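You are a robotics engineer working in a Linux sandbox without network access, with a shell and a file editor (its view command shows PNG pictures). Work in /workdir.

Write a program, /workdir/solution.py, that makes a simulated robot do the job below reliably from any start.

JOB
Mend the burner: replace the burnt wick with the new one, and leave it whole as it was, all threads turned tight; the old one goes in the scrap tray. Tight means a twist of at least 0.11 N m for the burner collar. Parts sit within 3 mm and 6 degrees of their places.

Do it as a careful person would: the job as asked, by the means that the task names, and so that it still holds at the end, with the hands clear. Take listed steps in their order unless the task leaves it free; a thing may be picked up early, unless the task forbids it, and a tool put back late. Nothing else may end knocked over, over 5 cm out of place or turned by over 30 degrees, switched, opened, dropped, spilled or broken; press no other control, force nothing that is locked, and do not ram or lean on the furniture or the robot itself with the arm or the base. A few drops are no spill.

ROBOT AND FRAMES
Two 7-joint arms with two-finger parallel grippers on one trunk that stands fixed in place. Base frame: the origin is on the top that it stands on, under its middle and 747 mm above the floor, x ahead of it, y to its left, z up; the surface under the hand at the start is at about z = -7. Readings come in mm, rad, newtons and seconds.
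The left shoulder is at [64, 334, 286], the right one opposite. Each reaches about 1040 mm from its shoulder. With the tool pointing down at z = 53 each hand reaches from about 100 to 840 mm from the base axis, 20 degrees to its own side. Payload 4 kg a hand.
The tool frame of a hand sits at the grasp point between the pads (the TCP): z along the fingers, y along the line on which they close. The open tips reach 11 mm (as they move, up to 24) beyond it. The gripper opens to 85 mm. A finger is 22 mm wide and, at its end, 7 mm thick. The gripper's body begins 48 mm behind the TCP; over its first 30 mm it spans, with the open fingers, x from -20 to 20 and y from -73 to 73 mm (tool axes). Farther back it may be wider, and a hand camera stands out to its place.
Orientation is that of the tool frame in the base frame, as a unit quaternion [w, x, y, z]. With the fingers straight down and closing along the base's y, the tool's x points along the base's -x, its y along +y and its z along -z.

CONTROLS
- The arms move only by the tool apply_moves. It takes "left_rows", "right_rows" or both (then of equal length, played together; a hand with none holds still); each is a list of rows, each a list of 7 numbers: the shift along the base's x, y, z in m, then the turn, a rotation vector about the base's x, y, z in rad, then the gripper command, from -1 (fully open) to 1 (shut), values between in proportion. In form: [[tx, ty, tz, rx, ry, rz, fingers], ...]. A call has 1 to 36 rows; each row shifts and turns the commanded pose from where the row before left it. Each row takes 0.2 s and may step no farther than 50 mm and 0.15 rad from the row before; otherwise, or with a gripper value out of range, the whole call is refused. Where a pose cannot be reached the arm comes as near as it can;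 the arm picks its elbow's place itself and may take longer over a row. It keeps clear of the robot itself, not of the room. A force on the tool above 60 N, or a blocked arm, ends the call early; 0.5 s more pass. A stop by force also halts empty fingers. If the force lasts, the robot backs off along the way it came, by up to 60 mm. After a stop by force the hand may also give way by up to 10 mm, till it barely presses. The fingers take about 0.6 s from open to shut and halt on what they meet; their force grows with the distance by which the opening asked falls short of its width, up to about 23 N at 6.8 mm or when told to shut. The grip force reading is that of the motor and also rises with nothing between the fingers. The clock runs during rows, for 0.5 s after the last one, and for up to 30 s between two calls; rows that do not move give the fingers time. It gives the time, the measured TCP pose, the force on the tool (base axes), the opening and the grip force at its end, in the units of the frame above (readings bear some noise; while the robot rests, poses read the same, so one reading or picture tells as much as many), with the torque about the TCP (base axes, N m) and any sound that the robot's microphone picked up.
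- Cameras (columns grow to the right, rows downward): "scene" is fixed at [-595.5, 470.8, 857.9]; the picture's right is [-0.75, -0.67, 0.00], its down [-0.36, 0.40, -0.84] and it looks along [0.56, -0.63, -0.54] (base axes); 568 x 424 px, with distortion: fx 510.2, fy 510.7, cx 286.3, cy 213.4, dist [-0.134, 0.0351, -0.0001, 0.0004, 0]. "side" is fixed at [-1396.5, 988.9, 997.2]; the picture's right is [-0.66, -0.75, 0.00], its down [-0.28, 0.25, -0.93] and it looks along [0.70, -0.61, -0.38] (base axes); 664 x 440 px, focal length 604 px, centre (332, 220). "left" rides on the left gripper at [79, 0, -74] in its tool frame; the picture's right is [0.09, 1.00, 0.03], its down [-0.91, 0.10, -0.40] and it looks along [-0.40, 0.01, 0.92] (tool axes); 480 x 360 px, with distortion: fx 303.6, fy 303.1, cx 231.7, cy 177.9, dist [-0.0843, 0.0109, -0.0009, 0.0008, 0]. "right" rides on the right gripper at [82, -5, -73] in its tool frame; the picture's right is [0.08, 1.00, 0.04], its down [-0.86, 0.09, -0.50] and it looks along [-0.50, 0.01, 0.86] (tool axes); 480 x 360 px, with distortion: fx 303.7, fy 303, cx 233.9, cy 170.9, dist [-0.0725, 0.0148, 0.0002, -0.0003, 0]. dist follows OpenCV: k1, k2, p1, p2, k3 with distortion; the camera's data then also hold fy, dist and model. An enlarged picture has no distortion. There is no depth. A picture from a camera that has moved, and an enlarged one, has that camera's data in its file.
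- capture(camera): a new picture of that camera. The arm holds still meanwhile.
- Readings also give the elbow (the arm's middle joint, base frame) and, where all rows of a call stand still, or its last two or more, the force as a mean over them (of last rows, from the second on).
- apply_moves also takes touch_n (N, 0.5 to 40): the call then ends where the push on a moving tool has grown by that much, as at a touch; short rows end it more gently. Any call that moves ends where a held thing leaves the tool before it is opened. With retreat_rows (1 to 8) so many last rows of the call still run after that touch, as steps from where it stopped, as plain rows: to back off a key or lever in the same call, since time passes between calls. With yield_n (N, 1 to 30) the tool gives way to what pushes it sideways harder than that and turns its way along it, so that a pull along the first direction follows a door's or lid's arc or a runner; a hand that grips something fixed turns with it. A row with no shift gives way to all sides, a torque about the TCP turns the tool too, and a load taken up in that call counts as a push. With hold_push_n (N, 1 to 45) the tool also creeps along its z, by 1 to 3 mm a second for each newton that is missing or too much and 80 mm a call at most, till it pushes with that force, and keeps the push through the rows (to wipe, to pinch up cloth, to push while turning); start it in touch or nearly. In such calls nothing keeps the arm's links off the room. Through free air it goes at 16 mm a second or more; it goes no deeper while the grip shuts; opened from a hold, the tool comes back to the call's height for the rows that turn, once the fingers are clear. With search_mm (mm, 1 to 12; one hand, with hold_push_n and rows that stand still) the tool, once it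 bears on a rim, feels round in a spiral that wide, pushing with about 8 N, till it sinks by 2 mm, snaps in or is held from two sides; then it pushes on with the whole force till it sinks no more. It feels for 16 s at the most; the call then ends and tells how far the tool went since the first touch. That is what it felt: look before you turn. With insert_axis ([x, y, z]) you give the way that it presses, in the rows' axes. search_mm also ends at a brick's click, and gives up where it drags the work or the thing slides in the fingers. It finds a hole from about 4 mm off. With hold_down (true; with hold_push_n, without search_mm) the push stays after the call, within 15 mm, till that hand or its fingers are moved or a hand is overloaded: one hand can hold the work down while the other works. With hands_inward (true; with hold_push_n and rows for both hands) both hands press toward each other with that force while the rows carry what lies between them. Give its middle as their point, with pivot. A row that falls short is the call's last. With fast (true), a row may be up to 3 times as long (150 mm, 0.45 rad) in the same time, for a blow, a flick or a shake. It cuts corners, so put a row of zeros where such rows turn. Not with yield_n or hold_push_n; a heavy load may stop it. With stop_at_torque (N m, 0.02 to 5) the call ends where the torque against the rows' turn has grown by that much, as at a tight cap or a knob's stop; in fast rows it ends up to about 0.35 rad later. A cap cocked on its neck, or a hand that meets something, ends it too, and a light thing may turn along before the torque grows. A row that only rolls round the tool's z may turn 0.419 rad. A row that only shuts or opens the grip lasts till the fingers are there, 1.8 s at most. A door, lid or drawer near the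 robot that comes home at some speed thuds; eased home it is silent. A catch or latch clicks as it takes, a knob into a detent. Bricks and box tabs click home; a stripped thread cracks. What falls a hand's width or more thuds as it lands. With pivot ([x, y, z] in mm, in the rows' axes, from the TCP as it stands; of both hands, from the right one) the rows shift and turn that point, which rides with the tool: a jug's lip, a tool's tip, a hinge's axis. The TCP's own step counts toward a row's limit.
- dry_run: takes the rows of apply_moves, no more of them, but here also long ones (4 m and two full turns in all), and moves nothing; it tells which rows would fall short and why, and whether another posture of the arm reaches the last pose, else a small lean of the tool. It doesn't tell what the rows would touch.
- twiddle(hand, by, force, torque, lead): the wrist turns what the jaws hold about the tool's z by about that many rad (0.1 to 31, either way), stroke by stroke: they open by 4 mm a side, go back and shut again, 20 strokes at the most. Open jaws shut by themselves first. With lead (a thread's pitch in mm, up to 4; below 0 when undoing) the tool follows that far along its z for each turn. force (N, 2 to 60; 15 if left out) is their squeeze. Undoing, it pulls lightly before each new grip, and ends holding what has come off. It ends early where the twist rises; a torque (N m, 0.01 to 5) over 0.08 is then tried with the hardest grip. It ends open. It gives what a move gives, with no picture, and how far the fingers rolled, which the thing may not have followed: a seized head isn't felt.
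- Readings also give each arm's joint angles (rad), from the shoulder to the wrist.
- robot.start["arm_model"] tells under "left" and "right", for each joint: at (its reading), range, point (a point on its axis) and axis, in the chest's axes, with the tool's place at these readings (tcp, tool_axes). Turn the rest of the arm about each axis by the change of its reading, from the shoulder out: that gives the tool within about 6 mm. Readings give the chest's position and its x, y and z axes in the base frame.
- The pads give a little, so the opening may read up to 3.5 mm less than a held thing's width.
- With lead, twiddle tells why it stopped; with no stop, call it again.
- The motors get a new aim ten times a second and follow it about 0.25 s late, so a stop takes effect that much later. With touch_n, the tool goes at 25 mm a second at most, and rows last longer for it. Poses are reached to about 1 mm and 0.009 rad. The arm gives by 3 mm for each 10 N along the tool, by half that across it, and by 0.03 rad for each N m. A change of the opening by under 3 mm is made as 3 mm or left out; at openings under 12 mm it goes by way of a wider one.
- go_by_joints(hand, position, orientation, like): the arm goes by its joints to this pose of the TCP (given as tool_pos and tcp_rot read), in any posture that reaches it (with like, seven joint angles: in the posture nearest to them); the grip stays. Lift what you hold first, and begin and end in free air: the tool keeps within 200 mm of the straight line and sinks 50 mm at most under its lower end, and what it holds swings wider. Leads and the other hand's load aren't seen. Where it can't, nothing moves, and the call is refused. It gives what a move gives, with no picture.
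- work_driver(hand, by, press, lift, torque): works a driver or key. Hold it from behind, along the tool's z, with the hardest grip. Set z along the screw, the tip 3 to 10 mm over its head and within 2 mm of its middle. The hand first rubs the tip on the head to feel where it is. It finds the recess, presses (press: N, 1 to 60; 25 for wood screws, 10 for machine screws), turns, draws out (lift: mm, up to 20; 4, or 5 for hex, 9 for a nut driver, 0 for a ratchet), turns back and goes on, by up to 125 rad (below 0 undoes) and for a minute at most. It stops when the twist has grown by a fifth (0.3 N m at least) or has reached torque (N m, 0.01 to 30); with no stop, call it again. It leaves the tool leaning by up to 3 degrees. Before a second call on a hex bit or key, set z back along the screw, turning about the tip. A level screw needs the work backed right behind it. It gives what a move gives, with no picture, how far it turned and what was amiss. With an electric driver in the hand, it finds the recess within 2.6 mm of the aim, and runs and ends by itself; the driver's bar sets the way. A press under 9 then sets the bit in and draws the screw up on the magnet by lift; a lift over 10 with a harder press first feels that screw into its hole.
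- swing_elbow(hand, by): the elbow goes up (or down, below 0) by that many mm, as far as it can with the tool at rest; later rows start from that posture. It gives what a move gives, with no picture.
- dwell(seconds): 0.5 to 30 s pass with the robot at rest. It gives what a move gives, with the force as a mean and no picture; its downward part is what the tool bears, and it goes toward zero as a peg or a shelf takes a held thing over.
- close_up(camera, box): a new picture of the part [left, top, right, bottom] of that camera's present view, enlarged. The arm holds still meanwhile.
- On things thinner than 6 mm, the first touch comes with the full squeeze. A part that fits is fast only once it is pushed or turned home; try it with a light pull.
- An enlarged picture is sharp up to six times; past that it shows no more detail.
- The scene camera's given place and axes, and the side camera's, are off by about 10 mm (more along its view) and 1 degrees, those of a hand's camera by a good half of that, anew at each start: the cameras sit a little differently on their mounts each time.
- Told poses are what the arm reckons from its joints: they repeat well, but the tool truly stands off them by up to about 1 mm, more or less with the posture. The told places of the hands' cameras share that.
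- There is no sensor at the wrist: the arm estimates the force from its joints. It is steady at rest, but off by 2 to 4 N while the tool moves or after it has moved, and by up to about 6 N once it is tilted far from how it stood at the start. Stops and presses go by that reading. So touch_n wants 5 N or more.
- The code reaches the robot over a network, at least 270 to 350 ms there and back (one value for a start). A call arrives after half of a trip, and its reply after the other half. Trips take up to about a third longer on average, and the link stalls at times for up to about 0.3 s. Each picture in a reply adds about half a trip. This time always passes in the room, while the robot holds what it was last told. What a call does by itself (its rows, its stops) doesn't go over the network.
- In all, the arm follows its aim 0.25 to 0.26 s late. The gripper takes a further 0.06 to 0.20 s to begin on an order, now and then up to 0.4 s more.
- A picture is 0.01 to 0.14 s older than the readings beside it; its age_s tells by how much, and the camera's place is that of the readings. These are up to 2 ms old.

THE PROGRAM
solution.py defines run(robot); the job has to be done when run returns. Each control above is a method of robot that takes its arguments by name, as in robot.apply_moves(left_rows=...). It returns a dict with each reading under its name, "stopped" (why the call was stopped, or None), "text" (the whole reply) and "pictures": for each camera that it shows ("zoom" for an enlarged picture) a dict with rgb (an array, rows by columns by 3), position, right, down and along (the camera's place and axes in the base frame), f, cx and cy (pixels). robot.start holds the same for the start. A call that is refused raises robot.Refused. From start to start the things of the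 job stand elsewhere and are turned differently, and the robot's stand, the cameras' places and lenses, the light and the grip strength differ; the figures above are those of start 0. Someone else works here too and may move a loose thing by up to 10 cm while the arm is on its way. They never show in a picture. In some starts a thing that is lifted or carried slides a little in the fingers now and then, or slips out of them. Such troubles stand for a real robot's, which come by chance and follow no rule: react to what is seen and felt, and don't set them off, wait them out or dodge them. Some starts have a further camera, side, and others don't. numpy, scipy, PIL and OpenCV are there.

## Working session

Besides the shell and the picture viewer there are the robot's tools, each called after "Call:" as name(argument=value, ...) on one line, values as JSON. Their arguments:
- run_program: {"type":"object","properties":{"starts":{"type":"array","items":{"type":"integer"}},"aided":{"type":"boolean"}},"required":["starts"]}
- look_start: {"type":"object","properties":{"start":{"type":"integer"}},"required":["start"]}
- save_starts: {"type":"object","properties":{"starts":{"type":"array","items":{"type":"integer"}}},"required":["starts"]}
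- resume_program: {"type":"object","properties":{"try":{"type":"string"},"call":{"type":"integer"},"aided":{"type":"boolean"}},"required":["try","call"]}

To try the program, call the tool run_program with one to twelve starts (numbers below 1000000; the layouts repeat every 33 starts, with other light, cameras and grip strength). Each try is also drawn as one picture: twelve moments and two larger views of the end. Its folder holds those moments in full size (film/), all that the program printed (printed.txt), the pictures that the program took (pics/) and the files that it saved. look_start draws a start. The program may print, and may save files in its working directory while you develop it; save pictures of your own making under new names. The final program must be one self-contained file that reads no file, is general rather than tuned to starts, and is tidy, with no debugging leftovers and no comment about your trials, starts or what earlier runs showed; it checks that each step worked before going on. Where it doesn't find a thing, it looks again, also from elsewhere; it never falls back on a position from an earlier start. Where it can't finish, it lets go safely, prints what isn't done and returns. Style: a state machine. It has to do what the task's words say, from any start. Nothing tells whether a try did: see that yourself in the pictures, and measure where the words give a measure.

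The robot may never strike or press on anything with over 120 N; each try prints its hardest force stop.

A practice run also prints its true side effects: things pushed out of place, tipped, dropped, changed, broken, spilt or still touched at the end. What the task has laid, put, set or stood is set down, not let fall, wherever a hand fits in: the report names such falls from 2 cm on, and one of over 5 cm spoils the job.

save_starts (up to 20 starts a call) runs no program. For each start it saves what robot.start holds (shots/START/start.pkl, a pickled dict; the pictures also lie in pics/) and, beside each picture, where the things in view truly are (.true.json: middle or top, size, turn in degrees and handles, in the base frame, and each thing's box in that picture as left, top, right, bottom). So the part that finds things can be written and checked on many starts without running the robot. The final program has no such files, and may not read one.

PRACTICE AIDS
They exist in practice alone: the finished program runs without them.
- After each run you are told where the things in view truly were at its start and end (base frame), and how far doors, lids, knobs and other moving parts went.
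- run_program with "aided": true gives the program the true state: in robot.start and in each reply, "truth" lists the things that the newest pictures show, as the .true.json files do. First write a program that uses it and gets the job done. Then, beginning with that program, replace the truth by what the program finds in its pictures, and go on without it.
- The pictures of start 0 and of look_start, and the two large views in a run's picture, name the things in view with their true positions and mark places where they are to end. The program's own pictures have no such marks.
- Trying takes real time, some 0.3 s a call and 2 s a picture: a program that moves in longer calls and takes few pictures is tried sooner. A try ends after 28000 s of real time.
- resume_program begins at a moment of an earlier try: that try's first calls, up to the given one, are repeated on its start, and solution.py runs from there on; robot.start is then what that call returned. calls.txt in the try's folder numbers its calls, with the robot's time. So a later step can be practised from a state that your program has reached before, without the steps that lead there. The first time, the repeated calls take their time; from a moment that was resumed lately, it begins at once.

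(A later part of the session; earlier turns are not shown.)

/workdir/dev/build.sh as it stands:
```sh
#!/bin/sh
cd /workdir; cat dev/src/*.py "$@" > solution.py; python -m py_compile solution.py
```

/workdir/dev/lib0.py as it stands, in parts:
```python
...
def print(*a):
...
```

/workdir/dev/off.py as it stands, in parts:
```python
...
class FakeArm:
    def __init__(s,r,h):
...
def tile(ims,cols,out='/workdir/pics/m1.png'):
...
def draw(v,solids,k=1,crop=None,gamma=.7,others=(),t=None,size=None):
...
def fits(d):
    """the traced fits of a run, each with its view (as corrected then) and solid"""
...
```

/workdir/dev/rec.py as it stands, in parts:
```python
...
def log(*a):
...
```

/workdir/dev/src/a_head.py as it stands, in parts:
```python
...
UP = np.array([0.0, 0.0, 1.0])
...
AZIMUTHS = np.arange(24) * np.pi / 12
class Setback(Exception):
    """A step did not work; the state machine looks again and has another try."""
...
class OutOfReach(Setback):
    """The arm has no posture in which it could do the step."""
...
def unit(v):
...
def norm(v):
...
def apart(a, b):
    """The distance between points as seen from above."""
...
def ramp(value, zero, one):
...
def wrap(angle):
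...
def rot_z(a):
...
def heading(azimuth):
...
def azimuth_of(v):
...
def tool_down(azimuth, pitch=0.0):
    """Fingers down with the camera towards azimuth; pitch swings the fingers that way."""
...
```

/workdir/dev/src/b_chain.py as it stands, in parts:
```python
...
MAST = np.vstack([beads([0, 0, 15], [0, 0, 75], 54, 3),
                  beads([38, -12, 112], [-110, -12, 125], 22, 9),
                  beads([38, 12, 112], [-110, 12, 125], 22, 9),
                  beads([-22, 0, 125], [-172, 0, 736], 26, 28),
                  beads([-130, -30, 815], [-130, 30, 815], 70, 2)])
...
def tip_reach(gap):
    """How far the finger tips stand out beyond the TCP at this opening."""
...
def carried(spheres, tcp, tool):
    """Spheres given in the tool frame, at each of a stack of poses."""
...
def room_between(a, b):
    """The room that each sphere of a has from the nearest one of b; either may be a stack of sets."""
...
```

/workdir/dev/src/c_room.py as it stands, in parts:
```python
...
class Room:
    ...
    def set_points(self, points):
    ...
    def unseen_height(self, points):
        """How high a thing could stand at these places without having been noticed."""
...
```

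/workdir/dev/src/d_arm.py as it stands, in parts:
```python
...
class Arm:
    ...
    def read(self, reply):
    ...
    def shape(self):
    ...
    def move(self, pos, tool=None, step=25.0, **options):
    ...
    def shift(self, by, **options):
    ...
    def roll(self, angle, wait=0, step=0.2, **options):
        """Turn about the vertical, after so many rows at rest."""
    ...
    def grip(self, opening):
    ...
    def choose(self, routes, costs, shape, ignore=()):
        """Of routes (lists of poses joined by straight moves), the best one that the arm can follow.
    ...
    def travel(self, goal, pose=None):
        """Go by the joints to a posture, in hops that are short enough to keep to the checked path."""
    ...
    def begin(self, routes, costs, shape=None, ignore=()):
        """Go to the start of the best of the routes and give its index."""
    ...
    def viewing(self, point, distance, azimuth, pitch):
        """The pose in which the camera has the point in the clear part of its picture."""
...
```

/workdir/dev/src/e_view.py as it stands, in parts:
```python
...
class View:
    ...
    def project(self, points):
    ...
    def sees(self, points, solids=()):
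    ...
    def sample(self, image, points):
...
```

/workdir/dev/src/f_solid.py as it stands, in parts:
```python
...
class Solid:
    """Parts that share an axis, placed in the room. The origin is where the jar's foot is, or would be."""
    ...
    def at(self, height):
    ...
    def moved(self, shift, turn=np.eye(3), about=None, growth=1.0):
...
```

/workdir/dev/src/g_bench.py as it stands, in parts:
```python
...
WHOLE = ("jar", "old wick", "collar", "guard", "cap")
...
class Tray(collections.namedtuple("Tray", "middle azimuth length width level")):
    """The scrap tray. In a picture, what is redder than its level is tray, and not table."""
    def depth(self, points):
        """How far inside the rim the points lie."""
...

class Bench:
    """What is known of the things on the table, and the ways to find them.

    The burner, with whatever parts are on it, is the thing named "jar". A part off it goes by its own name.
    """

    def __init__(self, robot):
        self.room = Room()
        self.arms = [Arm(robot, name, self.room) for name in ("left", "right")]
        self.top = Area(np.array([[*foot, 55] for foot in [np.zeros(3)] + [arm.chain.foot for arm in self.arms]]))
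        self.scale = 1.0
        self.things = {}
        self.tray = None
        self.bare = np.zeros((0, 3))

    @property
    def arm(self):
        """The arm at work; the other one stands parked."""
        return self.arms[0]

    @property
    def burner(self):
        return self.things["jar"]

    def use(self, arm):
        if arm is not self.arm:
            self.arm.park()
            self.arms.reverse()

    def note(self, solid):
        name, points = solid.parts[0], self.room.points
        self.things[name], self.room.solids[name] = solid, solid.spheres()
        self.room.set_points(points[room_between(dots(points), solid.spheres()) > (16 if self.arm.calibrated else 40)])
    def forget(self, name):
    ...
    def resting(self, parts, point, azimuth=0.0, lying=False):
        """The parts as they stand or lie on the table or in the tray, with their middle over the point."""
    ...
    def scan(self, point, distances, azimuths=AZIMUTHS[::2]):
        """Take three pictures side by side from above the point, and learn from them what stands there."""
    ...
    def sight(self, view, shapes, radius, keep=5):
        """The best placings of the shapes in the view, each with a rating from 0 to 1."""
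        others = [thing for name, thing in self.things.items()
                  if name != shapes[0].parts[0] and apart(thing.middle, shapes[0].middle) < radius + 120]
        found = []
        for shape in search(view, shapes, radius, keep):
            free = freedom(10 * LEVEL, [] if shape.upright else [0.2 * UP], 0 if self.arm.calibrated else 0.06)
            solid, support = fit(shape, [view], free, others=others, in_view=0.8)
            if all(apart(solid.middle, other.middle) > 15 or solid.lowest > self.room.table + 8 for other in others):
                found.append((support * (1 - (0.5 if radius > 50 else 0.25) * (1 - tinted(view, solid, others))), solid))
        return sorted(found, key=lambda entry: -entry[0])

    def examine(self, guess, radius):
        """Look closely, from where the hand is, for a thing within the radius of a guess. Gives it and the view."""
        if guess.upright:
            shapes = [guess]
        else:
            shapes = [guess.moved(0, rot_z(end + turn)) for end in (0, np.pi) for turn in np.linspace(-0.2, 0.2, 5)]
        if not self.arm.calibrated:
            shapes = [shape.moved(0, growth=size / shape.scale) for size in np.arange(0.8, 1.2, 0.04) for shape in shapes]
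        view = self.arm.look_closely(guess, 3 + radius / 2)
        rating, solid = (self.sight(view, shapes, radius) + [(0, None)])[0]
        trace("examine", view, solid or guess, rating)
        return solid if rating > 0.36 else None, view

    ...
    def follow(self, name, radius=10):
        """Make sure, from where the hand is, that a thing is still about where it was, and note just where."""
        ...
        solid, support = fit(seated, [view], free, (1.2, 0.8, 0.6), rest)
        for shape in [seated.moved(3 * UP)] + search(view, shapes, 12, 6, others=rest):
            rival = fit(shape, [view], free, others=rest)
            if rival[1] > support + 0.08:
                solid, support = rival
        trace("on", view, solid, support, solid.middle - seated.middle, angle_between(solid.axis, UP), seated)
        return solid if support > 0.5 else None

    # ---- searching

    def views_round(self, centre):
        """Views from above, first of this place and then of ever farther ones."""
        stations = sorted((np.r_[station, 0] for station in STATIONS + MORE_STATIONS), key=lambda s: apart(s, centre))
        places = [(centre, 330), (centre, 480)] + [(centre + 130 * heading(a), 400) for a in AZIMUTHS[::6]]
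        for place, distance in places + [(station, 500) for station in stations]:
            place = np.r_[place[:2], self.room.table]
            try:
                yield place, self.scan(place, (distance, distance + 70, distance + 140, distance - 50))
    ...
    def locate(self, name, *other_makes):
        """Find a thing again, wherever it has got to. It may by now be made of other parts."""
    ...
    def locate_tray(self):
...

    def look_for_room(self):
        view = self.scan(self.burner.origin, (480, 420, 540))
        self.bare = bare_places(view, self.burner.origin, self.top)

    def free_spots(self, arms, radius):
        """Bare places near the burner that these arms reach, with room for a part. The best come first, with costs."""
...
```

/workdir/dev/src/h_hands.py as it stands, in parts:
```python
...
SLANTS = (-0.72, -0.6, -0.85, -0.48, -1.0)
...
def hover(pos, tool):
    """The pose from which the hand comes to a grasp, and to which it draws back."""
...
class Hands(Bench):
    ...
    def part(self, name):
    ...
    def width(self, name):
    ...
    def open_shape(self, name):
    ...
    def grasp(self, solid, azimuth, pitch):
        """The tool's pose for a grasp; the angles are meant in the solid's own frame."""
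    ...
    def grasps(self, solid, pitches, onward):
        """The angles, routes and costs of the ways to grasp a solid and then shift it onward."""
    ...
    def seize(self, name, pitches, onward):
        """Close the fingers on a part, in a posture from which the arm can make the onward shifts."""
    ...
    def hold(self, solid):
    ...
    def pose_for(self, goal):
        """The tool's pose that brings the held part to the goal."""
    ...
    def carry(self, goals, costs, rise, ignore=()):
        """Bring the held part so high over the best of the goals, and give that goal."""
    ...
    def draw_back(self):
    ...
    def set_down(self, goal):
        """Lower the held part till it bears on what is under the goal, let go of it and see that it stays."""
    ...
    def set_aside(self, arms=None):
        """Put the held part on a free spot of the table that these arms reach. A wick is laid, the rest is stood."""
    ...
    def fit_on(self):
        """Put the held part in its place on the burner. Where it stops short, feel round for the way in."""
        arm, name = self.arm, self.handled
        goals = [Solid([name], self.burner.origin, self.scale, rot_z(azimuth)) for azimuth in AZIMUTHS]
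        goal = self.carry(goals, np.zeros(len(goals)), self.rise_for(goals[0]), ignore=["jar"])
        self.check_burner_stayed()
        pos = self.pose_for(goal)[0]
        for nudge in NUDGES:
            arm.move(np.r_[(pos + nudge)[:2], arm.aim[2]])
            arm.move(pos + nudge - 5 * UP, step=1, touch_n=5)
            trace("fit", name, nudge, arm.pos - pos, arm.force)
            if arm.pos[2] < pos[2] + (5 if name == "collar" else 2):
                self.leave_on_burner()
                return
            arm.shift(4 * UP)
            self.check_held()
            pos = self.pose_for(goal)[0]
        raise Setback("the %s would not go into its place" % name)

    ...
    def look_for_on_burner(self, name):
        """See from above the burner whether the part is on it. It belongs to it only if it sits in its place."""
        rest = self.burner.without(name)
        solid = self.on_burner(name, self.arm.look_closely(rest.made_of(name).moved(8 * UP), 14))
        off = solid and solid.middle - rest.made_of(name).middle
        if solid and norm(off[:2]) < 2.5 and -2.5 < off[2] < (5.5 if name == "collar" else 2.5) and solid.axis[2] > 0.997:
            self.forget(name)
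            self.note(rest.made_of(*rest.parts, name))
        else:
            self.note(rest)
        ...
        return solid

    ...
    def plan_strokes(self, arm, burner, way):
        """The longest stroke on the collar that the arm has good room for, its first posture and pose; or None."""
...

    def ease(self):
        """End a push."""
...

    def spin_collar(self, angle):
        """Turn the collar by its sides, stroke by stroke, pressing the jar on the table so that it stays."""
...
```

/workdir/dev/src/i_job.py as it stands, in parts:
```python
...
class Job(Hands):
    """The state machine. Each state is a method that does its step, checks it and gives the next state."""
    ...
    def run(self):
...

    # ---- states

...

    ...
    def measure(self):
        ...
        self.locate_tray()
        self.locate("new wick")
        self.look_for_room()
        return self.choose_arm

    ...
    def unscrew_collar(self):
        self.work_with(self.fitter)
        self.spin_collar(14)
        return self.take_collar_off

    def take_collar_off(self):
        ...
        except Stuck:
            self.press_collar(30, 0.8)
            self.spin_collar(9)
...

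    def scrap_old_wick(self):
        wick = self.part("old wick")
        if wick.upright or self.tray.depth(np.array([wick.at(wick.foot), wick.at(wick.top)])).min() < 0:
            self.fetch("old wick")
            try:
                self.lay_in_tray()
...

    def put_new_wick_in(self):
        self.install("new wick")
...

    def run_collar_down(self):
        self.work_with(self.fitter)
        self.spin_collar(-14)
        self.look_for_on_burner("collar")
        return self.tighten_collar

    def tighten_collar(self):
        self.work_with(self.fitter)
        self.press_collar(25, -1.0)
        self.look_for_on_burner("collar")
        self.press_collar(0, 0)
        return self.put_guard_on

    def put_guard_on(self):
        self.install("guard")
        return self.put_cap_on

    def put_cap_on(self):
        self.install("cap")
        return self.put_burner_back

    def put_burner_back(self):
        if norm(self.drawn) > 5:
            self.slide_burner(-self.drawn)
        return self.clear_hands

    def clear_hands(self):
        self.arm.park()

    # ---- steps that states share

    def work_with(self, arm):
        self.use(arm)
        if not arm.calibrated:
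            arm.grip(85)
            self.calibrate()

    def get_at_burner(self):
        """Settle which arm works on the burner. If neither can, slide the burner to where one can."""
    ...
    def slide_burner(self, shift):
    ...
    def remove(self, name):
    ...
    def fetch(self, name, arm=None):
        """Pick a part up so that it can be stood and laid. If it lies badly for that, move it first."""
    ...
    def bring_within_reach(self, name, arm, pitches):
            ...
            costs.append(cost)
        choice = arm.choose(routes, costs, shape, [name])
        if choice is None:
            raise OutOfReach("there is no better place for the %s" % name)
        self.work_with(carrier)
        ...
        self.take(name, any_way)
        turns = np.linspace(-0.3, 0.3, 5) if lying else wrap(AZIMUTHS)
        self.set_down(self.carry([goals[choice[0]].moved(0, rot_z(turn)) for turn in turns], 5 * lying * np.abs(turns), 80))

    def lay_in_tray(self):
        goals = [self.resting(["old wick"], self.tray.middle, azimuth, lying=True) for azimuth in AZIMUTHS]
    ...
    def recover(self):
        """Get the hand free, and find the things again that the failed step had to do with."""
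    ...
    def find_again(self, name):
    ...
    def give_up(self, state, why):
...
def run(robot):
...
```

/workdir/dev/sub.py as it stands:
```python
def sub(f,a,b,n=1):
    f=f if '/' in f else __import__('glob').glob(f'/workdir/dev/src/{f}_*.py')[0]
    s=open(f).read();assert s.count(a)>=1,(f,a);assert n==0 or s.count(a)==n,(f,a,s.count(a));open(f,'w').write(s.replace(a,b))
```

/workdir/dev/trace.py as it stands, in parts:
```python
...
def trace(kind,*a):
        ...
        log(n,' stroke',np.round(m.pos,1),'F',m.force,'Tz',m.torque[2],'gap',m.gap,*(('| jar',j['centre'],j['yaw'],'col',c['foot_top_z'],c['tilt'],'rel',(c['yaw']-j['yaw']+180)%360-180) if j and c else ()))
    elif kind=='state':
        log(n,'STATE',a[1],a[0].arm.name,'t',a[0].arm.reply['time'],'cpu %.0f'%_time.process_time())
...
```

Call:
run_program(starts=[25,30,27], aided=true)

```text
start 25: the program ran to its end; ended at 480 s after 221 calls; force stops 0; side effects: lamp jar is still touched; picture: runs/030_start25/film.png
truly, at the start (base frame, mm): burner jar middle [257.0, -24.0, 25.0], turned -48.0 degrees; new wick middle [262.0, -184.0, -1.0], turned -34.0 degrees; wind guard middle [257.0, -24.0, 64.0], turned -48.0 degrees; snuffer cap middle [257.0, -24.0, 86.0], turned -48.0 degrees; burner collar middle [257.0, -24.0, 57.0], turned -48.0 degrees; burnt wick middle [257.0, -24.0, 44.0], turned -48.0 degrees; scrap tray top [227.0, 110.0, -6.0], turned -87.0 degrees; leaflet middle [493.0, 24.0, 128.0], turned -98.0 degrees; wick stand middle [269.0, -345.0, 11.0], turned 147.0 degrees; mould carton middle [552.0, 344.0, 24.0], turned -117.0 degrees; rubber pad middle [320.0, 326.0, 5.0], turned -82.0 degrees; wooden block middle [320.0, 326.0, -4.0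], turned -82.0 degrees; scrap tray middle [227.0, 110.0, 3.0], turned -87.0 degrees; thumb nut middle [357.0, 432.0, 13.0], turned -64.0 degrees; thumb nut middle [338.0, 472.0, 13.0], turned -64.0 degrees; pin block middle [332.0, 484.0, -2.0], turned -64.0 degrees
truly, at the end (base frame, mm): burner jar middle [268.0, -29.0, 25.0], turned 176.0 degrees; new wick middle [262.0, -184.0, -1.0], turned -34.0 degrees; wind guard middle [336.0, 36.0, 12.0], turned -63.0 degrees; snuffer cap middle [196.0, -104.0, 13.0], turned -48.0 degrees; burner collar middle [268.0, -29.0, 57.0], turned 147.0 degrees; burnt wick middle [268.0, -30.0, 44.0], turned 175.0 degrees; scrap tray top [227.0, 110.0, -6.0], turned -87.0 degrees; scrap tray middle [227.0, 110.0, 3.0], turned -87.0 degrees; leaflet middle [493.0, 24.0, 128.0], turned -98.0 degrees; wick stand middle [269.0, -345.0, 11.0], turned 147.0 degrees; rubber pad middle [320.0, 326.0, 5.0], turned -82.0 degrees; wooden block middle [320.0, 326.0, -4.0], turned -82.0 degrees
Not done:  exp, and all that follows (the left arm has no room or reach for this step).

start 30: the program ran to its end; ended at 488 s after 224 calls; force stops 0; side effects: lamp jar is still touched; picture: runs/030_start30/film.png
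truly, at the start (base frame, mm): burner jar middle [247.0, 8.0, 33.0], turned -122.0 degrees; new wick middle [152.0, -77.0, 8.0], turned 34.0 degrees; wind guard middle [247.0, 8.0, 71.0], turned -122.0 degrees; snuffer cap middle [247.0, 8.0, 92.0], turned -122.0 degrees; burner collar middle [247.0, 8.0, 64.0], turned -122.0 degrees; scrap tray top [182.0, 177.0, 3.0], turned -78.0 degrees; leaflet middle [481.0, -49.0, 130.0], turned -89.0 degrees; wick stand middle [269.0, -196.0, 19.0], turned -69.0 degrees; scrap tray middle [182.0, 177.0, 12.0], turned -78.0 degrees; rubber pad middle [253.0, 408.0, 14.0], turned -78.0 degrees; wooden block middle [253.0, 408.0, 5.0], turned -78.0 degrees; mould carton middle [468.0, 498.0, 33.0], turned -60.0 degrees; thumb nut middle [252.0, 485.0, 24.0], turned -92.0 degrees
truly, at the end (base frame, mm): burner jar middle [241.0, 17.0, 33.0], turned 103.0 degrees; new wick middle [152.0, -77.0, 8.0], turned 34.0 degrees; wind guard middle [311.0, -68.0, 20.0], turned -122.0 degrees; snuffer cap middle [295.0, 92.0, 21.0], turned -121.0 degrees; burner collar middle [241.0, 17.0, 64.0], turned 73.0 degrees; burnt wick middle [241.0, 17.0, 52.0], turned 102.0 degrees; scrap tray top [182.0, 177.0, 3.0], turned -78.0 degrees; scrap tray middle [182.0, 177.0, 12.0], turned -78.0 degrees; wick stand middle [269.0, -196.0, 19.0], turned -69.0 degrees; leaflet middle [481.0, -49.0, 130.0], turned -89.0 degrees; rubber pad middle [253.0, 408.0, 14.0], turned -78.0 degrees; wooden block middle [253.0, 408.0, 5.0], turned -78.0 degrees
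Not done:  exp, and all that follows (the right arm has no room or reach for this step).

start 27: the program ran to its end; ended at 464 s after 221 calls; force stops 0; side effects: lamp jar is still touched; picture: runs/030_start27/film.png
truly, at the start (base frame, mm): burner jar middle [236.0, -7.0, 28.0], turned -170.0 degrees; new wick middle [152.0, 19.0, 4.0], turned -173.0 degrees; wind guard middle [236.0, -7.0, 64.0], turned -170.0 degrees; snuffer cap middle [236.0, -7.0, 84.0], turned -170.0 degrees; burnt wick middle [236.0, -7.0, 46.0], turned -170.0 degrees; scrap tray top [197.0, 182.0, 0.0], turned -76.0 degrees; leaflet middle [451.0, 160.0, 132.0], turned -81.0 degrees; wick stand middle [187.0, -269.0, 15.0], turned -76.0 degrees; scrap tray middle [197.0, 182.0, 8.0], turned -76.0 degrees; rubber pad middle [282.0, 408.0, 12.0], turned -81.0 degrees; wooden block middle [282.0, 408.0, 2.0], turned -81.0 degrees
truly, at the end (base frame, mm): burner jar middle [246.0, -10.0, 28.0], turned 57.0 degrees; new wick middle [152.0, 19.0, 4.0], turned -173.0 degrees; wind guard middle [287.0, 77.0, 16.0], turned -155.0 degrees; snuffer cap middle [208.0, -103.0, 17.0], turned 175.0 degrees; burner collar middle [246.0, -10.0, 57.0], turned 25.0 degrees; burnt wick middle [246.0, -10.0, 46.0], turned 56.0 degrees; scrap tray top [197.0, 182.0, 0.0], turned -76.0 degrees; scrap tray middle [197.0, 182.0, 8.0], turned -76.0 degrees; wick stand middle [187.0, -269.0, 15.0], turned -76.0 degrees; leaflet middle [451.0, 160.0, 132.0], turned -81.0 degrees; rubber pad middle [282.0, 408.0, 12.0], turned -81.0 degrees; wooden block middle [282.0, 408.0, 2.0], turned -81.0 degrees
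Not done:  exp, and all that follows (the left arm has no room or reach for this step).
```

```bash
cd /workdir && grep -h '^X\|SETBACK\|Error' runs/030_*/log.txt | cut -c1-330
```

```text
X loose (65, -46)
X side6 (-2, -96)
X tip 15 (-5, -118)
X tip 25 (-18, -149)
X tip 35 (-29, 176)
#220  SETBACK _exp the left arm has no room or reach for this step
X loose (68, -168)
X side6 (-2, 145)
X tip 15 (-5, 122)
X tip 25 (-20, 92)
X tip 35 (-32, 57)
#220  SETBACK _exp the left arm has no room or reach for this step
X loose (67, -121)
X side6 (-3, -166)
X tip 15 (-5, 173)
X tip 25 (-21, 141)
X tip 35 (-30, 103)
#223  SETBACK _exp the right arm has no room or reach for this step
```

```bash
cd /workdir && cat > dev/mkres.py <<'E'
"""mkres.py RUN START CALL [state] -> dev/res.py (build with it after trace.py; then resume_program try=RUN_startN call=CALL)"""
import sys,pickle,zlib,base64
d=f'/workdir/runs/{int(sys.argv[1]):03d}_start{sys.argv[2]}';n=int(sys.argv[3])
C=pickle.load(open(d+'/record.pkl','rb'));S=pickle.load(open(f'{d}/s{n:03d}.pkl','rb'))
if len(sys.argv)>4: S['state']=sys.argv[4]
last={}
for c in C[:n+1]:
    if isinstance(c[2],dict): last.update(c[2])
blob=base64.b64encode(zlib.compress(pickle.dumps((C[0][2],last,S))))
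open('/workdir/dev/res.py','w').write('''

import zlib,base64
def _inner_run(robot):
    start,last,S=pickle.loads(zlib.decompress(base64.b64decode(%r)))
    for p in start['pictures'].values(): p['rgb']=np.zeros((360,480,3),'uint8')
    robot.start=start;job=Job(robot);r=job.room;A={a.name:a for a in job.arms}
    job.arms=[A[a[0]] for a in S['arms']]
    for m,a in zip(job.arms,S['arms']):
        _,m.mount,m.calibrated,m.aim,m.aim_tool,m.opening,m.load=a;m.read(last)
    vars(job).update(S['plain']);vars(job).update({k:A[v] for k,v in S['armrefs'].items()})
    vars(job.top).update(S['top']);vars(r.indoors).update(S['indoors']);r.table=S['table'];r.set_points(S['points']);r.unseen=S['unseen'].astype(float)
    for t in S['things'].values(): job.note(Solid(*t))
    job.held=S['held'] and Solid(*S['held']);job.tray=S['tray'] and Tray(*S['tray'])
    job.make_room=getattr(job,S['state']);job.run()
'''%blob)
print(S['state'],C[n][0],'refused before:',sum(isinstance(c[2],str) for c in C[:n+1]),'t',last['time'])
E
grep STATE runs/030_start25/log.txt | tail -1;grep STATE runs/030_start30/log.txt | tail -1; sed -n '1,3p;118,124p' runs/030_start25/calls.txt | cut -c1-120
cat > dev/t4.py <<'E'


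def rel():
    j,c=REC.T['burner jar'],REC.T['burner collar'];return int((c['yaw']-j['yaw']+180)%360-180),int(j['yaw'])
def _exp(self):
    self.work_with(self.fitter);L,R=self.arms
    self.work_with(R);self.work_with(L)
    self.spin_collar(0.6)
    self.spin_collar(-1.0)
    b=self.burner
    self.seize('collar',(0,),[200*UP]);L.shift(200*UP,step=10);self.forget('jar')
    self.room.solids['holder']=self.room.solids[L.name]-[0,0,0,4]
    c=b.at(22)+200*UP
    poses=[(c,tool_down(a,-np.pi/2)) for a in AZIMUTHS];R.grip(85)
    k=R.begin([[(p-70*t[:,2],t),(p,t)] for p,t in poses],np.zeros(24));R.move(*poses[k],step=8);R.grip(0)
    def Tz():
        r=[REC.dwell(seconds=0.5) for k in range(3)]
        T,F=(np.mean([x[R.name+k] for x in r],axis=0) for k in('_ft_torque','_contact_force'))
        return (T+np.cross((R.pos-L.pos)/1e3,F))[2]
    L.grip(45);t0=Tz();L.grip(0);L.roll(0.5);out=['%d:%.2f'%(rel()[0],Tz()-t0)]
    for k in range(30):
        L.roll(-0.07);out.append('%d:%.2f'%(rel()[0],Tz()-t0)+('CRACK' if 'crack' in L.reply['text'] else ''))
        if k%10==9: log('X curve',*out);out=[]
    raise Setback('end')
Job._exp=_exp
Job.TRIES=1
Job.give_up=lambda *a:None
E
```

```text
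#122 STATE _exp left t 240.6 cpu 43
#126 STATE _exp right t 252.5 cpu 44
1 1.7 s apply_moves
2 3.9 s apply_moves
3 6.2 s go_by_joints
118 236.1 s apply_moves
119 237.6 s apply_moves
120 238.7 s apply_moves
121 240.6 s apply_moves
122 240.9 s close_up
123 246.9 s apply_moves
124 249.0 s go_by_joints
```

```bash
cd /workdir && python dev/mkres.py 30 25 122 && dev/build.sh dev/rec.py dev/trace.py dev/t4.py dev/res.py
```

```text
_exp close_up refused before: 0 t 240.6
```

Call:
resume_program(try="030_start25", call=122, aided=true)

```text
start 25: the program ran to its end; ended at 567 s after 190 calls; force stops 0; side effects: lamp jar is still touched; lamp collar is still touched; picture: runs/031_start25/film.png
truly, at the start (base frame, mm): burner jar middle [257.0, -24.0, 25.0], turned -48.0 degrees; new wick middle [262.0, -184.0, -1.0], turned -34.0 degrees; wind guard middle [257.0, -24.0, 64.0], turned -48.0 degrees; snuffer cap middle [257.0, -24.0, 86.0], turned -48.0 degrees; burner collar middle [257.0, -24.0, 57.0], turned -48.0 degrees; burnt wick middle [257.0, -24.0, 44.0], turned -48.0 degrees; scrap tray top [227.0, 110.0, -6.0], turned -87.0 degrees; leaflet middle [493.0, 24.0, 128.0], turned -98.0 degrees; wick stand middle [269.0, -345.0, 11.0], turned 147.0 degrees; mould carton middle [552.0, 344.0, 24.0], turned -117.0 degrees; rubber pad middle [320.0, 326.0, 5.0], turned -82.0 degrees; wooden block middle [320.0, 326.0, -4.0], turned -82.0 degrees; scrap tray middle [227.0, 110.0, 3.0], turned -87.0 degrees; thumb nut middle [357.0, 432.0, 13.0], turned -64.0 degrees; thumb nut middle [338.0, 472.0, 13.0], turned -64.0 degrees; pin block middle [332.0, 484.0, -2.0], turned -64.0 degrees
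truly, at the end (base frame, mm): burner jar middle [258.0, -25.0, 224.0], turned -72.0 degrees; new wick middle [262.0, -184.0, -1.0], turned -34.0 degrees; wind guard middle [336.0, 36.0, 12.0], turned -63.0 degrees; snuffer cap middle [196.0, -104.0, 13.0], turned -48.0 degrees; burner collar middle [258.0, -25.0, 256.0], turned -86.0 degrees; burnt wick middle [258.0, -25.0, 243.0], turned -73.0 degrees; scrap tray top [227.0, 110.0, -6.0], turned -87.0 degrees; scrap tray middle [227.0, 110.0, 3.0], turned -87.0 degrees; leaflet middle [493.0, 24.0, 128.0], turned -98.0 degrees; wick stand middle [269.0, -345.0, 11.0], turned 147.0 degrees; rubber pad middle [320.0, 326.0, 5.0], turned -82.0 degrees; wooden block middle [320.0, 326.0, -4.0], turned -82.0 degrees
```

```bash
cd /workdir && ls runs | tail -1; grep -h '^X\|SETBACK\|Error' runs/031_*/log.txt | cut -c1-330
```

```text
031_start25
X curve 27:0.01 23:0.04 19:0.03 15:0.03 11:0.01 7:0.01 3:-0.02 -1:-0.03 -5:-0.11 -8:-0.26 -10:-0.24
X curve -11:-0.28 -12:-0.26 -12:-0.29 -12:-0.25 -12:-0.11 -11:0.06 -11:-0.30 -11:-0.33 -13:-0.31 -13:-0.30
X curve -13:-0.31 -13:-0.29 -13:-0.26 -13:-0.10 -12:-0.35 -13:-0.43 -14:-0.42 -14:-0.29 -14:-0.33 -14:-0.27
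#190  SETBACK _exp end
```

```bash
cd /workdir
grep -l crack runs/0[23]*/record.pkl; cat > dev/o_lab.py <<'E'
exec(open('/workdir/dev/off.py').read())
rows=[]
for d in ['runs/030_start25','runs/030_start27','runs/029_start2','runs/028_start19']:
    F=[f for f in fits(d).values() if f['kind']=='examine' and f['solid'].parts[0]=='jar' and f['u']>.36]
    for group in([f for f in F if len(f['solid'].parts)==5][1:10],[f for f in F if len(f['solid'].parts)==3][:9]):
        acc=np.zeros((54,360,3));w=np.zeros((54,360,1))+1e-9
        for f in group:
            v,s=f['view'],f['solid'];a=np.radians(np.arange(360)+f['truth']['yaw']);ring=np.array([heading(x) for x in a])
            P=s.origin+s.scale*(29.7*ring[None]+np.arange(54)[::-1,None,None]*UP)
            face=(unit(v.pos-P)*ring).sum(2).clip(0)**4*v.sees(P)
            acc+=v.sample(v.rgb,P)*face[...,None];w+=face[...,None]
        rows.append(cv2.resize((acc/w).astype('uint8'),None,fx=1.5,fy=2))
tile(rows,2)
E
python dev/o_lab.py
```

```text
(no output)
```

View /workdir/pics/m1.png

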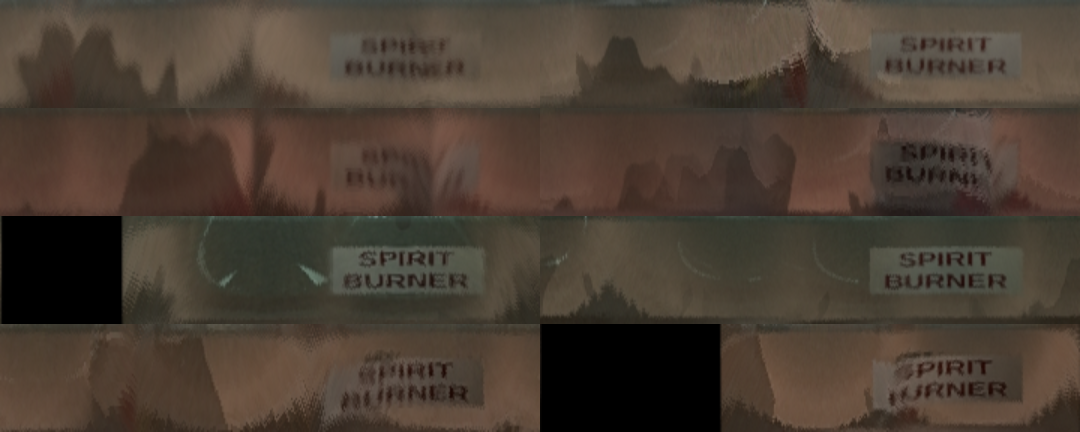

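```bash
cd /workdir && cat > dev/o_lab.py <<'E'
exec(open('/workdir/dev/off.py').read())
def lettering(view, jar):
    ring = np.array([heading(angle) for angle in np.radians(np.arange(360))])
    wall = jar.origin + jar.scale * (29.7 * ring + np.arange(12, 41)[:, None, None] * UP)
    grey = cv2.remap(np.log(view.rgb[..., 1] + np.float32(5)), np.float32(view.project(wall)), None, cv2.INTER_LINEAR)
    strokes = np.abs(ndimage.gaussian_filter(grey, (1, 1.2), (0, 2), mode=("nearest", "wrap")))
    strokes = ndimage.uniform_filter1d(strokes, 9, mode="wrap")
    text = np.minimum(strokes[6:12].mean(0), strokes[17:23].mean(0)) - 1.5 * strokes[[0, 1, -2, -1]].mean(0)
    facing = (unit((view.pos - wall[0]) * [1, 1, 0]) * ring).sum(1)
    seen = ramp(facing, 0.25, 0.55) * view.sees(wall[[6, 22]]).all(0)
    return ndimage.uniform_filter1d(seen * (2 * ramp(text, 0, 0.006) - 1), 70, mode="wrap"),text,seen
R=[];tx=[];nt=[]
for d in sorted(glob.glob('runs/030_*')+glob.glob('runs/029_*')+['runs/028_start19']):
    for f in fits(d).values():
        if f['kind']=='examine' and f['solid'].parts[0]=='jar' and f['u']>.36 and len(f['solid'].parts)>=3 and norm(f['view'].pos-f['solid'].middle)<260:
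            v,s=f['view'],f['solid'];sc,t,seen=lettering(v,s);tr=f['truth']['yaw']+270
            off=np.abs((np.arange(360)-tr+180)%360-180);tx+=list(t[(off<28)&(seen>.5)]);nt+=list(t[(off>50)&(seen>.5)])
            R.append((abs((np.degrees(azimuth_of(v.pos-s.origin))-tr+180)%360-180),sc.max(),(sc.argmax()-tr+180)%360-180))
R=np.array(sorted(R));print(np.percentile(tx,[2,10,50,90])*1e3,np.percentile(nt,[10,50,90,98])*1e3)
for a in range(0,120,15):
    r=R[(R[:,0]>=a)&(R[:,0]<a+15+(a==105)*90)];print(a,len(r),np.percentile(r[:,1],[0,50,100]),np.percentile(r[:,2],[0,50,100]))
E
python dev/o_lab.py
```

```text
[ -8.43  13.62  74.32 145.16] [-16.11  -3.85  -0.62   3.04]
0 14 [0.   0.96 1.  ] [-170.   -1.   82.]
15 15 [0.   0.75 0.81] [ -2.  -1. 148.]
30 10 [0.   0.37 0.73] [ -6.   0. 138.]
45 11 [0.   0.38 0.56] [-21.  -2. 157.]
60 2 [0.05 0.09 0.12] [-4.  1.  6.]
75 13 [-0.  0.  0.] [-175.   11.  177.]
90 12 [-0.  0.  0.] [-175.  -13.  148.]
105 43 [-0.    0.    0.09] [-163.  -71.  148.]
```

```bash
cd /workdir && cat >> dev/o_lab.py <<'E'
ims=[]
for d in sorted(glob.glob('runs/030_*')+glob.glob('runs/029_*')+['runs/028_start19']):
    for f in fits(d).values():
        if f['kind']=='examine' and f['solid'].parts[0]=='jar' and f['u']>.36 and len(f['solid'].parts)>=3 and norm(f['view'].pos-f['solid'].middle)<260:
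            v,s=f['view'],f['solid'];sc,t,seen=lettering(v,s);tr=f['truth']['yaw']+270
            o=abs((np.degrees(azimuth_of(v.pos-s.origin))-tr+180)%360-180)
            if o<50 and sc.max()<.25: ims.append(cv2.resize(draw(v,[s],t=d[5:]+' %d %.2f'%(o,sc.max())),(240,180)));print(round(apart(v.pos,s.origin)),round(v.pos[2]),end='; ')
tile(ims[:8],4)
E
python dev/o_lab.py | tail -1
```

```text
63 227; 21 286; 16 283; 15 289; 77 227; 16 286; 72 226; 12 285; 74 224; 8 275; 62 192; 
```

```bash
cd /workdir && cat >> dev/off.py <<'E'
def job_at(d,n,upto=None):
    """the Job as saved at the STATE of call n (arm readings as of call upto), without a robot"""
    import types
    C=pickle.load(open(d+'/record.pkl','rb'));S=pickle.load(open(f'{d}/s{n:03d}.pkl','rb'));last={}
    for c in C[:(upto or n)+1]:
        if isinstance(c[2],dict): last.update(c[2])
    start=C[0][2]
    for p in start['pictures'].values(): p['rgb']=np.zeros((360,480,3),'uint8')
    job=Job(types.SimpleNamespace(start=start,Refused=KeyError));r=job.room;A={a.name:a for a in job.arms}
    job.arms=[A[a[0]] for a in S['arms']]
    for m,a in zip(job.arms,S['arms']):
        _,m.mount,m.calibrated,m.aim,m.aim_tool,m.opening,m.load=a;m.read(last)
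    vars(job).update(S['plain']);vars(job).update({k:A[v] for k,v in S['armrefs'].items()})
    vars(job.top).update(S['top']);vars(r.indoors).update(S['indoors']);r.table=S['table'];r.set_points(S['points']);r.unseen=S['unseen'].astype(float)
    for t in S['things'].values(): job.note(Solid(*t))
    job.held=S['held'] and Solid(*S['held']);job.tray=S['tray'] and Tray(*S['tray']);return job
def why(job,shape,pos,tool,ignore=()):
    """which obstacle is nearest to the hand in this pose"""
    r=job.room;s=carried(shape,pos[None],tool[None])[0]
    o={'table/unseen':s[:,2]-r.table-r.unseen_height(s)-s[:,3],'wall':r.indoors.depth(s)-s[:,3],'points':r.tree.query(s[:,:3])[0]-s[:,3],'mast':room_between(s,MAST)}
    o.update({k:room_between(s,v) for k,v in r.solids.items() if k not in('left','right',*job.arm.own,*ignore)})
    k=min(o,key=lambda k:o[k].min());i=o[k].argmin()
    return '%s %.0f'%(k,o[k].min())+(' %s'%r.points[r.tree.query(s[i,:3])[1]].round() if k=='points' else '')+' bead%s'%shape[i].round().astype(int).tolist()
E
cat > /tmp/o.py <<'E'
exec(open('/workdir/dev/off.py').read())
d='runs/029_start20';job=job_at(d,195,216);job.forget('new wick');job.hold(fits(d)[36]['solid']);job.handled='new wick'
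for a in AZIMUTHS[::3]:
    pos,tool=job.pose_for(Solid(['new wick'],job.burner.origin,job.scale,rot_z(a)))
    print(round(a,1),tool[:,2],*[why(job,job.open_shape('new wick'),*p,['jar']) for p in((pos+4*UP,tool),)])
E
python /tmp/o.py
```

```text
0.0 [-1.   -0.   -0.09] points -37 [ 471. -191.  104.] bead[0, 0, -175, 42]
0.8 [-0.7  -0.71 -0.09] points -32 [422. -49.  97.] bead[0, 0, -175, 42]
1.6 [ 0.   -1.   -0.09] table/unseen -16 bead[88, 0, -90, 27]
2.4 [ 0.71 -0.7  -0.09] points -36 [ 76.  13. 106.] bead[0, 0, -280, 42]
3.1 [ 1.    0.   -0.09] table/unseen -236 bead[0, 0, -280, 42]
3.9 [ 0.7   0.71 -0.09] right column -37 bead[0, 0, -245, 42]
4.7 [-0.    1.   -0.09] table/unseen -16 bead[88, 0, -90, 27]
5.5 [-0.71  0.7  -0.09] table/unseen -30 bead[60, 0, -125, 27]
```

```bash
cd /workdir && cat > /tmp/o.py <<'E'
exec(open('/workdir/dev/off.py').read())
d='runs/029_start20';job=job_at(d,195,216);name='new wick';shape=job.open_shape(name);arm=job.arm
o,routes,c=job.grasps(job.things[name],SLANTS,[80*UP])
for r in routes: print(why(job,shape,*r[0],[name]),'|',why(job,shape,*r[1],[name]))
goals, routes, costs = [], [], []
for (place, cost), azimuth in itertools.product(job.free_spots({arm}, 40), AZIMUTHS[::2]):
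    goals.append(job.resting([name], place, azimuth, True));routes.append(job.grasps(goals[-1], SLANTS[:1], [80 * UP])[1][0]);costs.append(cost)
t=time.time();ch=arm.choose(routes, costs, shape, [name]);g=goals[ch[0]];print(g.middle,g.axis,time.time()-t)
job.forget('new wick');job.hold(fits(d)[36]['solid']);job.handled='new wick'
pos,tool=job.pose_for(g);print(tool,why(job,shape,pos+4*UP,tool))
E
python /tmp/o.py
```

```text
table/unseen -213 bead[-48, 0, -115, 27] | table/unseen -167 bead[0, 0, -210, 42]
table/unseen -242 bead[-48, 0, -100, 27] | table/unseen -186 bead[0, 0, -210, 42]
table/unseen -104 bead[0, 0, -210, 42] | table/unseen -91 bead[0, 0, -280, 42]
table/unseen -261 bead[-48, 0, -100, 27] | table/unseen -227 bead[0, 0, -175, 42]
points 13 [ 85. -26. 108.] bead[0, -47, -72, 19] | table/unseen 4 bead[-6, 20, 17, 6]
[  76.98 -189.12    3.53] [0.5  0.86 0.13] 0.6249959468841553
[[-0.5  -0.86  0.02]
 [-0.86  0.5   0.04]
 [-0.04  0.   -1.  ]] right column 5 bead[88, 0, -90, 27]
```

```bash
cd /workdir && cat > /tmp/e.py <<'E'
import sys;sys.path.insert(0,'/workdir/dev')
from sub import sub
import glob
def between(f,a,b,new):
    f=glob.glob(f'/workdir/dev/src/{f}_*.py')[0];s=open(f).read();i=s.index(a);j=s.index(b,i) if b else len(s);open(f,'w').write(s[:i]+new+s[j:])
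open('/workdir/dev/sub.py','a').write('''
def between(f,a,b,new):
    f=__import__('glob').glob(f'/workdir/dev/src/{f}_*.py')[0];s=open(f).read();i=s.index(a);j=s.index(b,i) if b else len(s);open(f,'w').write(s[:i]+new+s[j:])
''')
sub('g','''class Bench:''','''def lettering(view, jar):
    """For each degree round the jar, how much of the two lines of its label the view shows centred there."""
    ring = np.array([heading(angle) for angle in np.radians(np.arange(360))])
    wall = jar.origin + jar.scale * (29.7 * ring + np.arange(12, 41)[:, None, None] * UP)
    grey = cv2.remap(np.log(view.rgb[..., 1] + np.float32(5)), np.float32(view.project(wall)), None, cv2.INTER_LINEAR)
    strokes = np.abs(ndimage.gaussian_filter(grey, (1, 1.2), (0, 2), mode=("nearest", "wrap")))
    strokes = ndimage.uniform_filter1d(strokes, 9, mode="wrap")
    text = np.minimum(strokes[6:12].mean(0), strokes[17:23].mean(0)) - 1.5 * strokes[[0, 1, -2, -1]].mean(0)
    seen = ramp((unit((view.pos - wall[0]) * [1, 1, 0]) * ring).sum(1), 0.25, 0.55) * view.sees(wall[[6, 22]]).all(0)
    return ndimage.uniform_filter1d(seen * (2 * ramp(text, 0, 0.008) - 1), 70, mode="wrap")


class Bench:''')
sub('g','''> 15 or solid.lowest > self.room.table + 8 for other in others):''','''> 15 or abs(solid.lowest - other.lowest) > 8 for other in others):''')
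sub('g','rating > 0.36','rating > 0.3')
sub('g','''        self.tray = None
''','''        self.tray = None
        self.label = 0.0
''')
sub('g','''    # ---- searching
''','''    def find_label(self):
        """The azimuth of the jar's label, which tells how the jar is turned; None if it can't be made out."""
        arm, options = self.arm, list(itertools.product(AZIMUTHS, (230, 300, 370), (-0.2, -0.45)))
        routes = [[arm.viewing(self.burner.at(35) + 20 * heading(a), far, a, pitch)] for a, far, pitch in options]
        for wish in self.label + np.array([0, -1, 1, -2, 2]) * 0.4 * np.pi:
            arm.begin(routes, [5 * abs(wrap(a - wish)) + far / 70 - pitch for a, far, pitch in options])
            score = lettering(self.follow("jar"), self.burner)
            trace("label", score)
            if score.max() > 0.3:
                self.label = np.radians(score.argmax())
                return self.label
        return None

    # ---- searching
''')
sub('g','''    def look_for_room(self):
''','''    def look_about(self):
        """Look at what is still unseen near the things of the job, so that the hands may pass there."""
        room, places = self.room, [self.tray.middle] + [thing.middle for thing in self.things.values()]
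        distance = np.min([apart(room.cells, place) for place in places], axis=0)
        wanted = distance < 290
        while (wanted := wanted & (room.unseen > 100)).sum() > 3:
            nearest = room.cells[wanted][distance[wanted].argmin()]
            patch = wanted & (apart(room.cells, nearest) < 160)
            wanted &= ~patch
            try:
                self.scan(room.cells[patch].mean(0), (560, 500, 620))
            except OutOfReach:
                continue

    def look_for_room(self):
''')
sub('h','norm(off[:2]) < 2.5 and -2.5 < off[2] < (5.5 if','norm(off[:2]) < 6 and -2.5 < off[2] < (6 if')
sub('h','(5 if name == "collar" else 2)','(6 if name == "collar" else 2)')
between('h','    def ease(self):',None,'''    def strokes(self, angle):
        """Split a turn into strokes. For each, grip the collar anew by its sides and give the stroke's angle."""
        arm, width, self.handled = self.arm, self.width("collar"), "collar"
        plan = self.plan_strokes(arm, self.burner, np.sign(angle))
        if plan is None:
            raise OutOfReach("the %s arm has no room to turn the collar" % arm.name)
        arm.grip(width + 16)
        arm.travel(*plan[2:])
        count = int(np.ceil(abs(angle) / plan[1]))
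        for stroke in range(count):
            if stroke:
                self.draw_back()
                arm.roll(-angle / count)
            self.follow("jar")
            pos = self.grasp(self.part("collar"), 0.0, 0.0)[0]
            arm.move(np.r_[pos[:2], arm.aim[2]])
            if arm.move(pos, step=4, touch_n=7):
                raise Setback("the fingers met something on their way to the collar")
            arm.grip(0)
            if abs(arm.gap - width) > 3.5:
                raise Setback("the fingers did not get the collar")
            yield angle / count
            trace("stroke", arm)
        self.draw_back()

    def spin_collar(self, angle):
        """Turn the collar by its sides, pressing the jar on the table so that it stays."""
        arm, start = self.arm, 0.4 * (angle > 0)
        for stroke in self.strokes(angle):
            if start:
                arm.roll(start, wait=3, hold_push_n=12)
            arm.roll(stroke - start, wait=3, hold_push_n=6 if angle > 0 else 8)
            arm.roll(0, wait=4, hold_push_n=1)
            arm.aim, start = np.r_[arm.aim[:2], arm.pos[2]], 0

    def press_collar(self, force, angle):
        """Press the finger tips on the collar's top and turn; that gives more twist than a grip on its sides."""
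        arm, gap, self.handled = self.arm, 12.5 * self.scale + 4, "collar"
        top = self.burner.at(75) + tip_reach(gap) * UP
        arm.grip(gap + 12)
        arm.begin([[hover(top, tool_down(a)), (top, tool_down(a)), (top, tool_down(a + angle)),
                    hover(top, tool_down(a + angle))] for a in AZIMUTHS], np.zeros(len(AZIMUTHS)), ignore=["jar"])
        self.follow("jar")
        top = self.burner.at(75) + tip_reach(gap) * UP
        arm.move(top + 8 * UP, step=8)
        arm.grip(gap)
        if not arm.move(top - 8 * UP, step=0.6, touch_n=5):
            raise Setback("the collar was not felt")
        trace("top", arm.pos[2] - top[2], arm.force)
        arm.roll(angle, wait=8, step=0.1, hold_push_n=force)
        trace("stroke", arm)
        arm.opening += 6
        arm.shift(15 * UP, step=2)
        arm.aim = np.r_[arm.aim[:2], arm.pos[2]]
        self.draw_back()

    def turn_burner(self, angle, place):
        """Lift the burner a little by its tight collar, turn it and stand it on the place."""
        arm = self.arm
        for stroke in self.strokes(angle):
            shift = (place - self.burner.origin) * [1, 1, 0]
            arm.shift(5 * UP, step=2)
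            arm.roll(stroke)
            arm.shift(shift, step=3, touch_n=7)
            arm.shift(-12 * UP, step=1, touch_n=6)
            self.note(self.burner.moved(shift))
        self.follow("jar")
''')
between('i','    def __init__(self, robot):','    # ---- states','''    def __init__(self, robot):
        super().__init__(robot)
        self.fitter = self.arm
        self.drawn = np.zeros(3)
        self.first_place, self.first_label = None, None

    def run(self):
        state, visits, trouble = self.make_room, collections.Counter(), None
        while state:
            if visits[state] == self.TRIES:
                self.give_up(state, trouble or "it had to be done over too often")
                return
            for arm in self.arms:
                arm.whim = np.clip(visits[state] - 1, 0, 3)
            visits[state] += 1
            try:
                if trouble:
                    self.recover()
                trace("state", self, state.__name__)
                state, trouble = state(), None
            except (Setback, self.arm.robot.Refused) as setback:
                trace("SETBACK", state.__name__, str(setback)[:90])
                trouble = setback
        print("The burner is mended and the burnt wick lies in the scrap tray.")

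''')
sub('i','''        self.locate("new wick")
''','''        self.locate("new wick")
        self.look_about()
''')
sub('i','''        self.spin_collar(14)
        return self.take_collar_off''','''        if self.first_place is None:
            self.first_place, self.first_label = self.burner.origin, self.find_label()
        self.spin_collar(14)
        return self.take_collar_off''')
sub('i','self.press_collar(30, 0.8)','self.press_collar(28, 1.5)')
between('i','    def scrap_old_wick(self):','    def put_new_wick_in','''    def scrap_old_wick(self):
        self.scrap()
        return self.put_new_wick_in

''')
between('i','    def run_collar_down(self):','    def put_guard_on','''    def run_collar_down(self):
        self.work_with(self.fitter)
        for angle in (-12, -7, -7):
            self.spin_collar(angle)
            self.follow("jar")
            collar = self.look_for_on_burner("collar")
            if "collar" not in self.burner.parts:
                self.find_again("collar")
                return self.put_collar_on
            if collar.origin[2] < self.room.table + 1:
                return self.tighten_collar
        self.spin_collar(14)
        self.remove("collar")
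        return self.put_collar_on

    def tighten_collar(self):
        """Under this push the table holds the jar against twice the twist asked, so the collar is tight once the jar
        turns along."""
        self.work_with(self.fitter)
        after = self.find_label()
        for _ in range(6):
            self.press_collar(23, -1.5)
            before, after = after, self.find_label()
            if None not in (before, after) and wrap(before - after) > 0.25:
                break
        else:
            print("The collar is turned down hard, but the jar was not seen to turn with it.")
        return self.turn_burner_back

    def turn_burner_back(self):
        self.work_with(self.fitter)
        label = self.find_label()
        angle = 0.0 if None in (label, self.first_label) else wrap(self.first_label - label)
        place = self.first_place if apart(self.first_place, self.burner.origin) < 30 else self.burner.origin
        self.turn_burner(angle or 0.01, place)
        return self.put_guard_on

''')
sub('i','''            self.slide_burner(-self.drawn)
        return self.clear_hands
''','''            self.slide_burner(-self.drawn)
        return self.check_work

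    def check_work(self):
        self.locate_tray()
        self.locate("old wick")
        self.scrap()
        self.locate("jar")
        self.find_again("guard")
        self.find_again("cap")
        return self.clear_hands if len(self.burner.parts) == len(WHOLE) else self.put_guard_on
''')
sub('i','''    def lay_in_tray(self):''','''    def scrap(self):
        wick = self.part("old wick")
        if wick.upright or self.tray.depth(np.array([wick.at(wick.foot), wick.at(wick.top)])).min() < 0:
            self.fetch("old wick")
            try:
                self.lay_in_tray()
            except OutOfReach:
                self.set_aside(self.arms)
                self.fetch("old wick", self.arms[1])
                self.lay_in_tray()

    def lay_in_tray(self):''')
sub('i','''        choice = arm.choose(routes, costs, shape, [name])
        if choice is None:
            raise''','''        good = []
        while len(good) < 8 and (choice := arm.choose(routes, costs, shape, [name])):
            good.append((goals.pop(choice[0]), choice[2]))
            del routes[choice[0]], costs[choice[0]]
        if not good:
            raise''')
sub('i','''        turns = np.linspace(-0.3, 0.3, 5) if lying else wrap(AZIMUTHS)
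        self.set_down(self.carry([goals[choice[0]].moved(0, rot_z(turn)) for turn in turns], 5 * lying * np.abs(turns), 80))
''','''        good = [(goal.moved(0, rot_z(turn)), cost) for goal, cost in good for turn in ([0] if lying else AZIMUTHS[::2])]
        self.set_down(self.carry(*zip(*good), 80))
''')
sub('i','''        self.look_for_room()
        if self.held:''','''        self.look_about()
        self.look_for_room()
        if self.held:''')
sub('/workdir/dev/trace.py',"    elif kind=='state':","""    elif kind=='label':
        j=REC.T.get('burner jar');log(n,' label %.2f'%a[0].max(),a[0].argmax(),'err',j and (a[0].argmax()-j['yaw']-90)%360-180)
    elif kind=='state':""")
E
python /tmp/e.py && dev/build.sh dev/rec.py dev/trace.py
```

```text
(no output)
```

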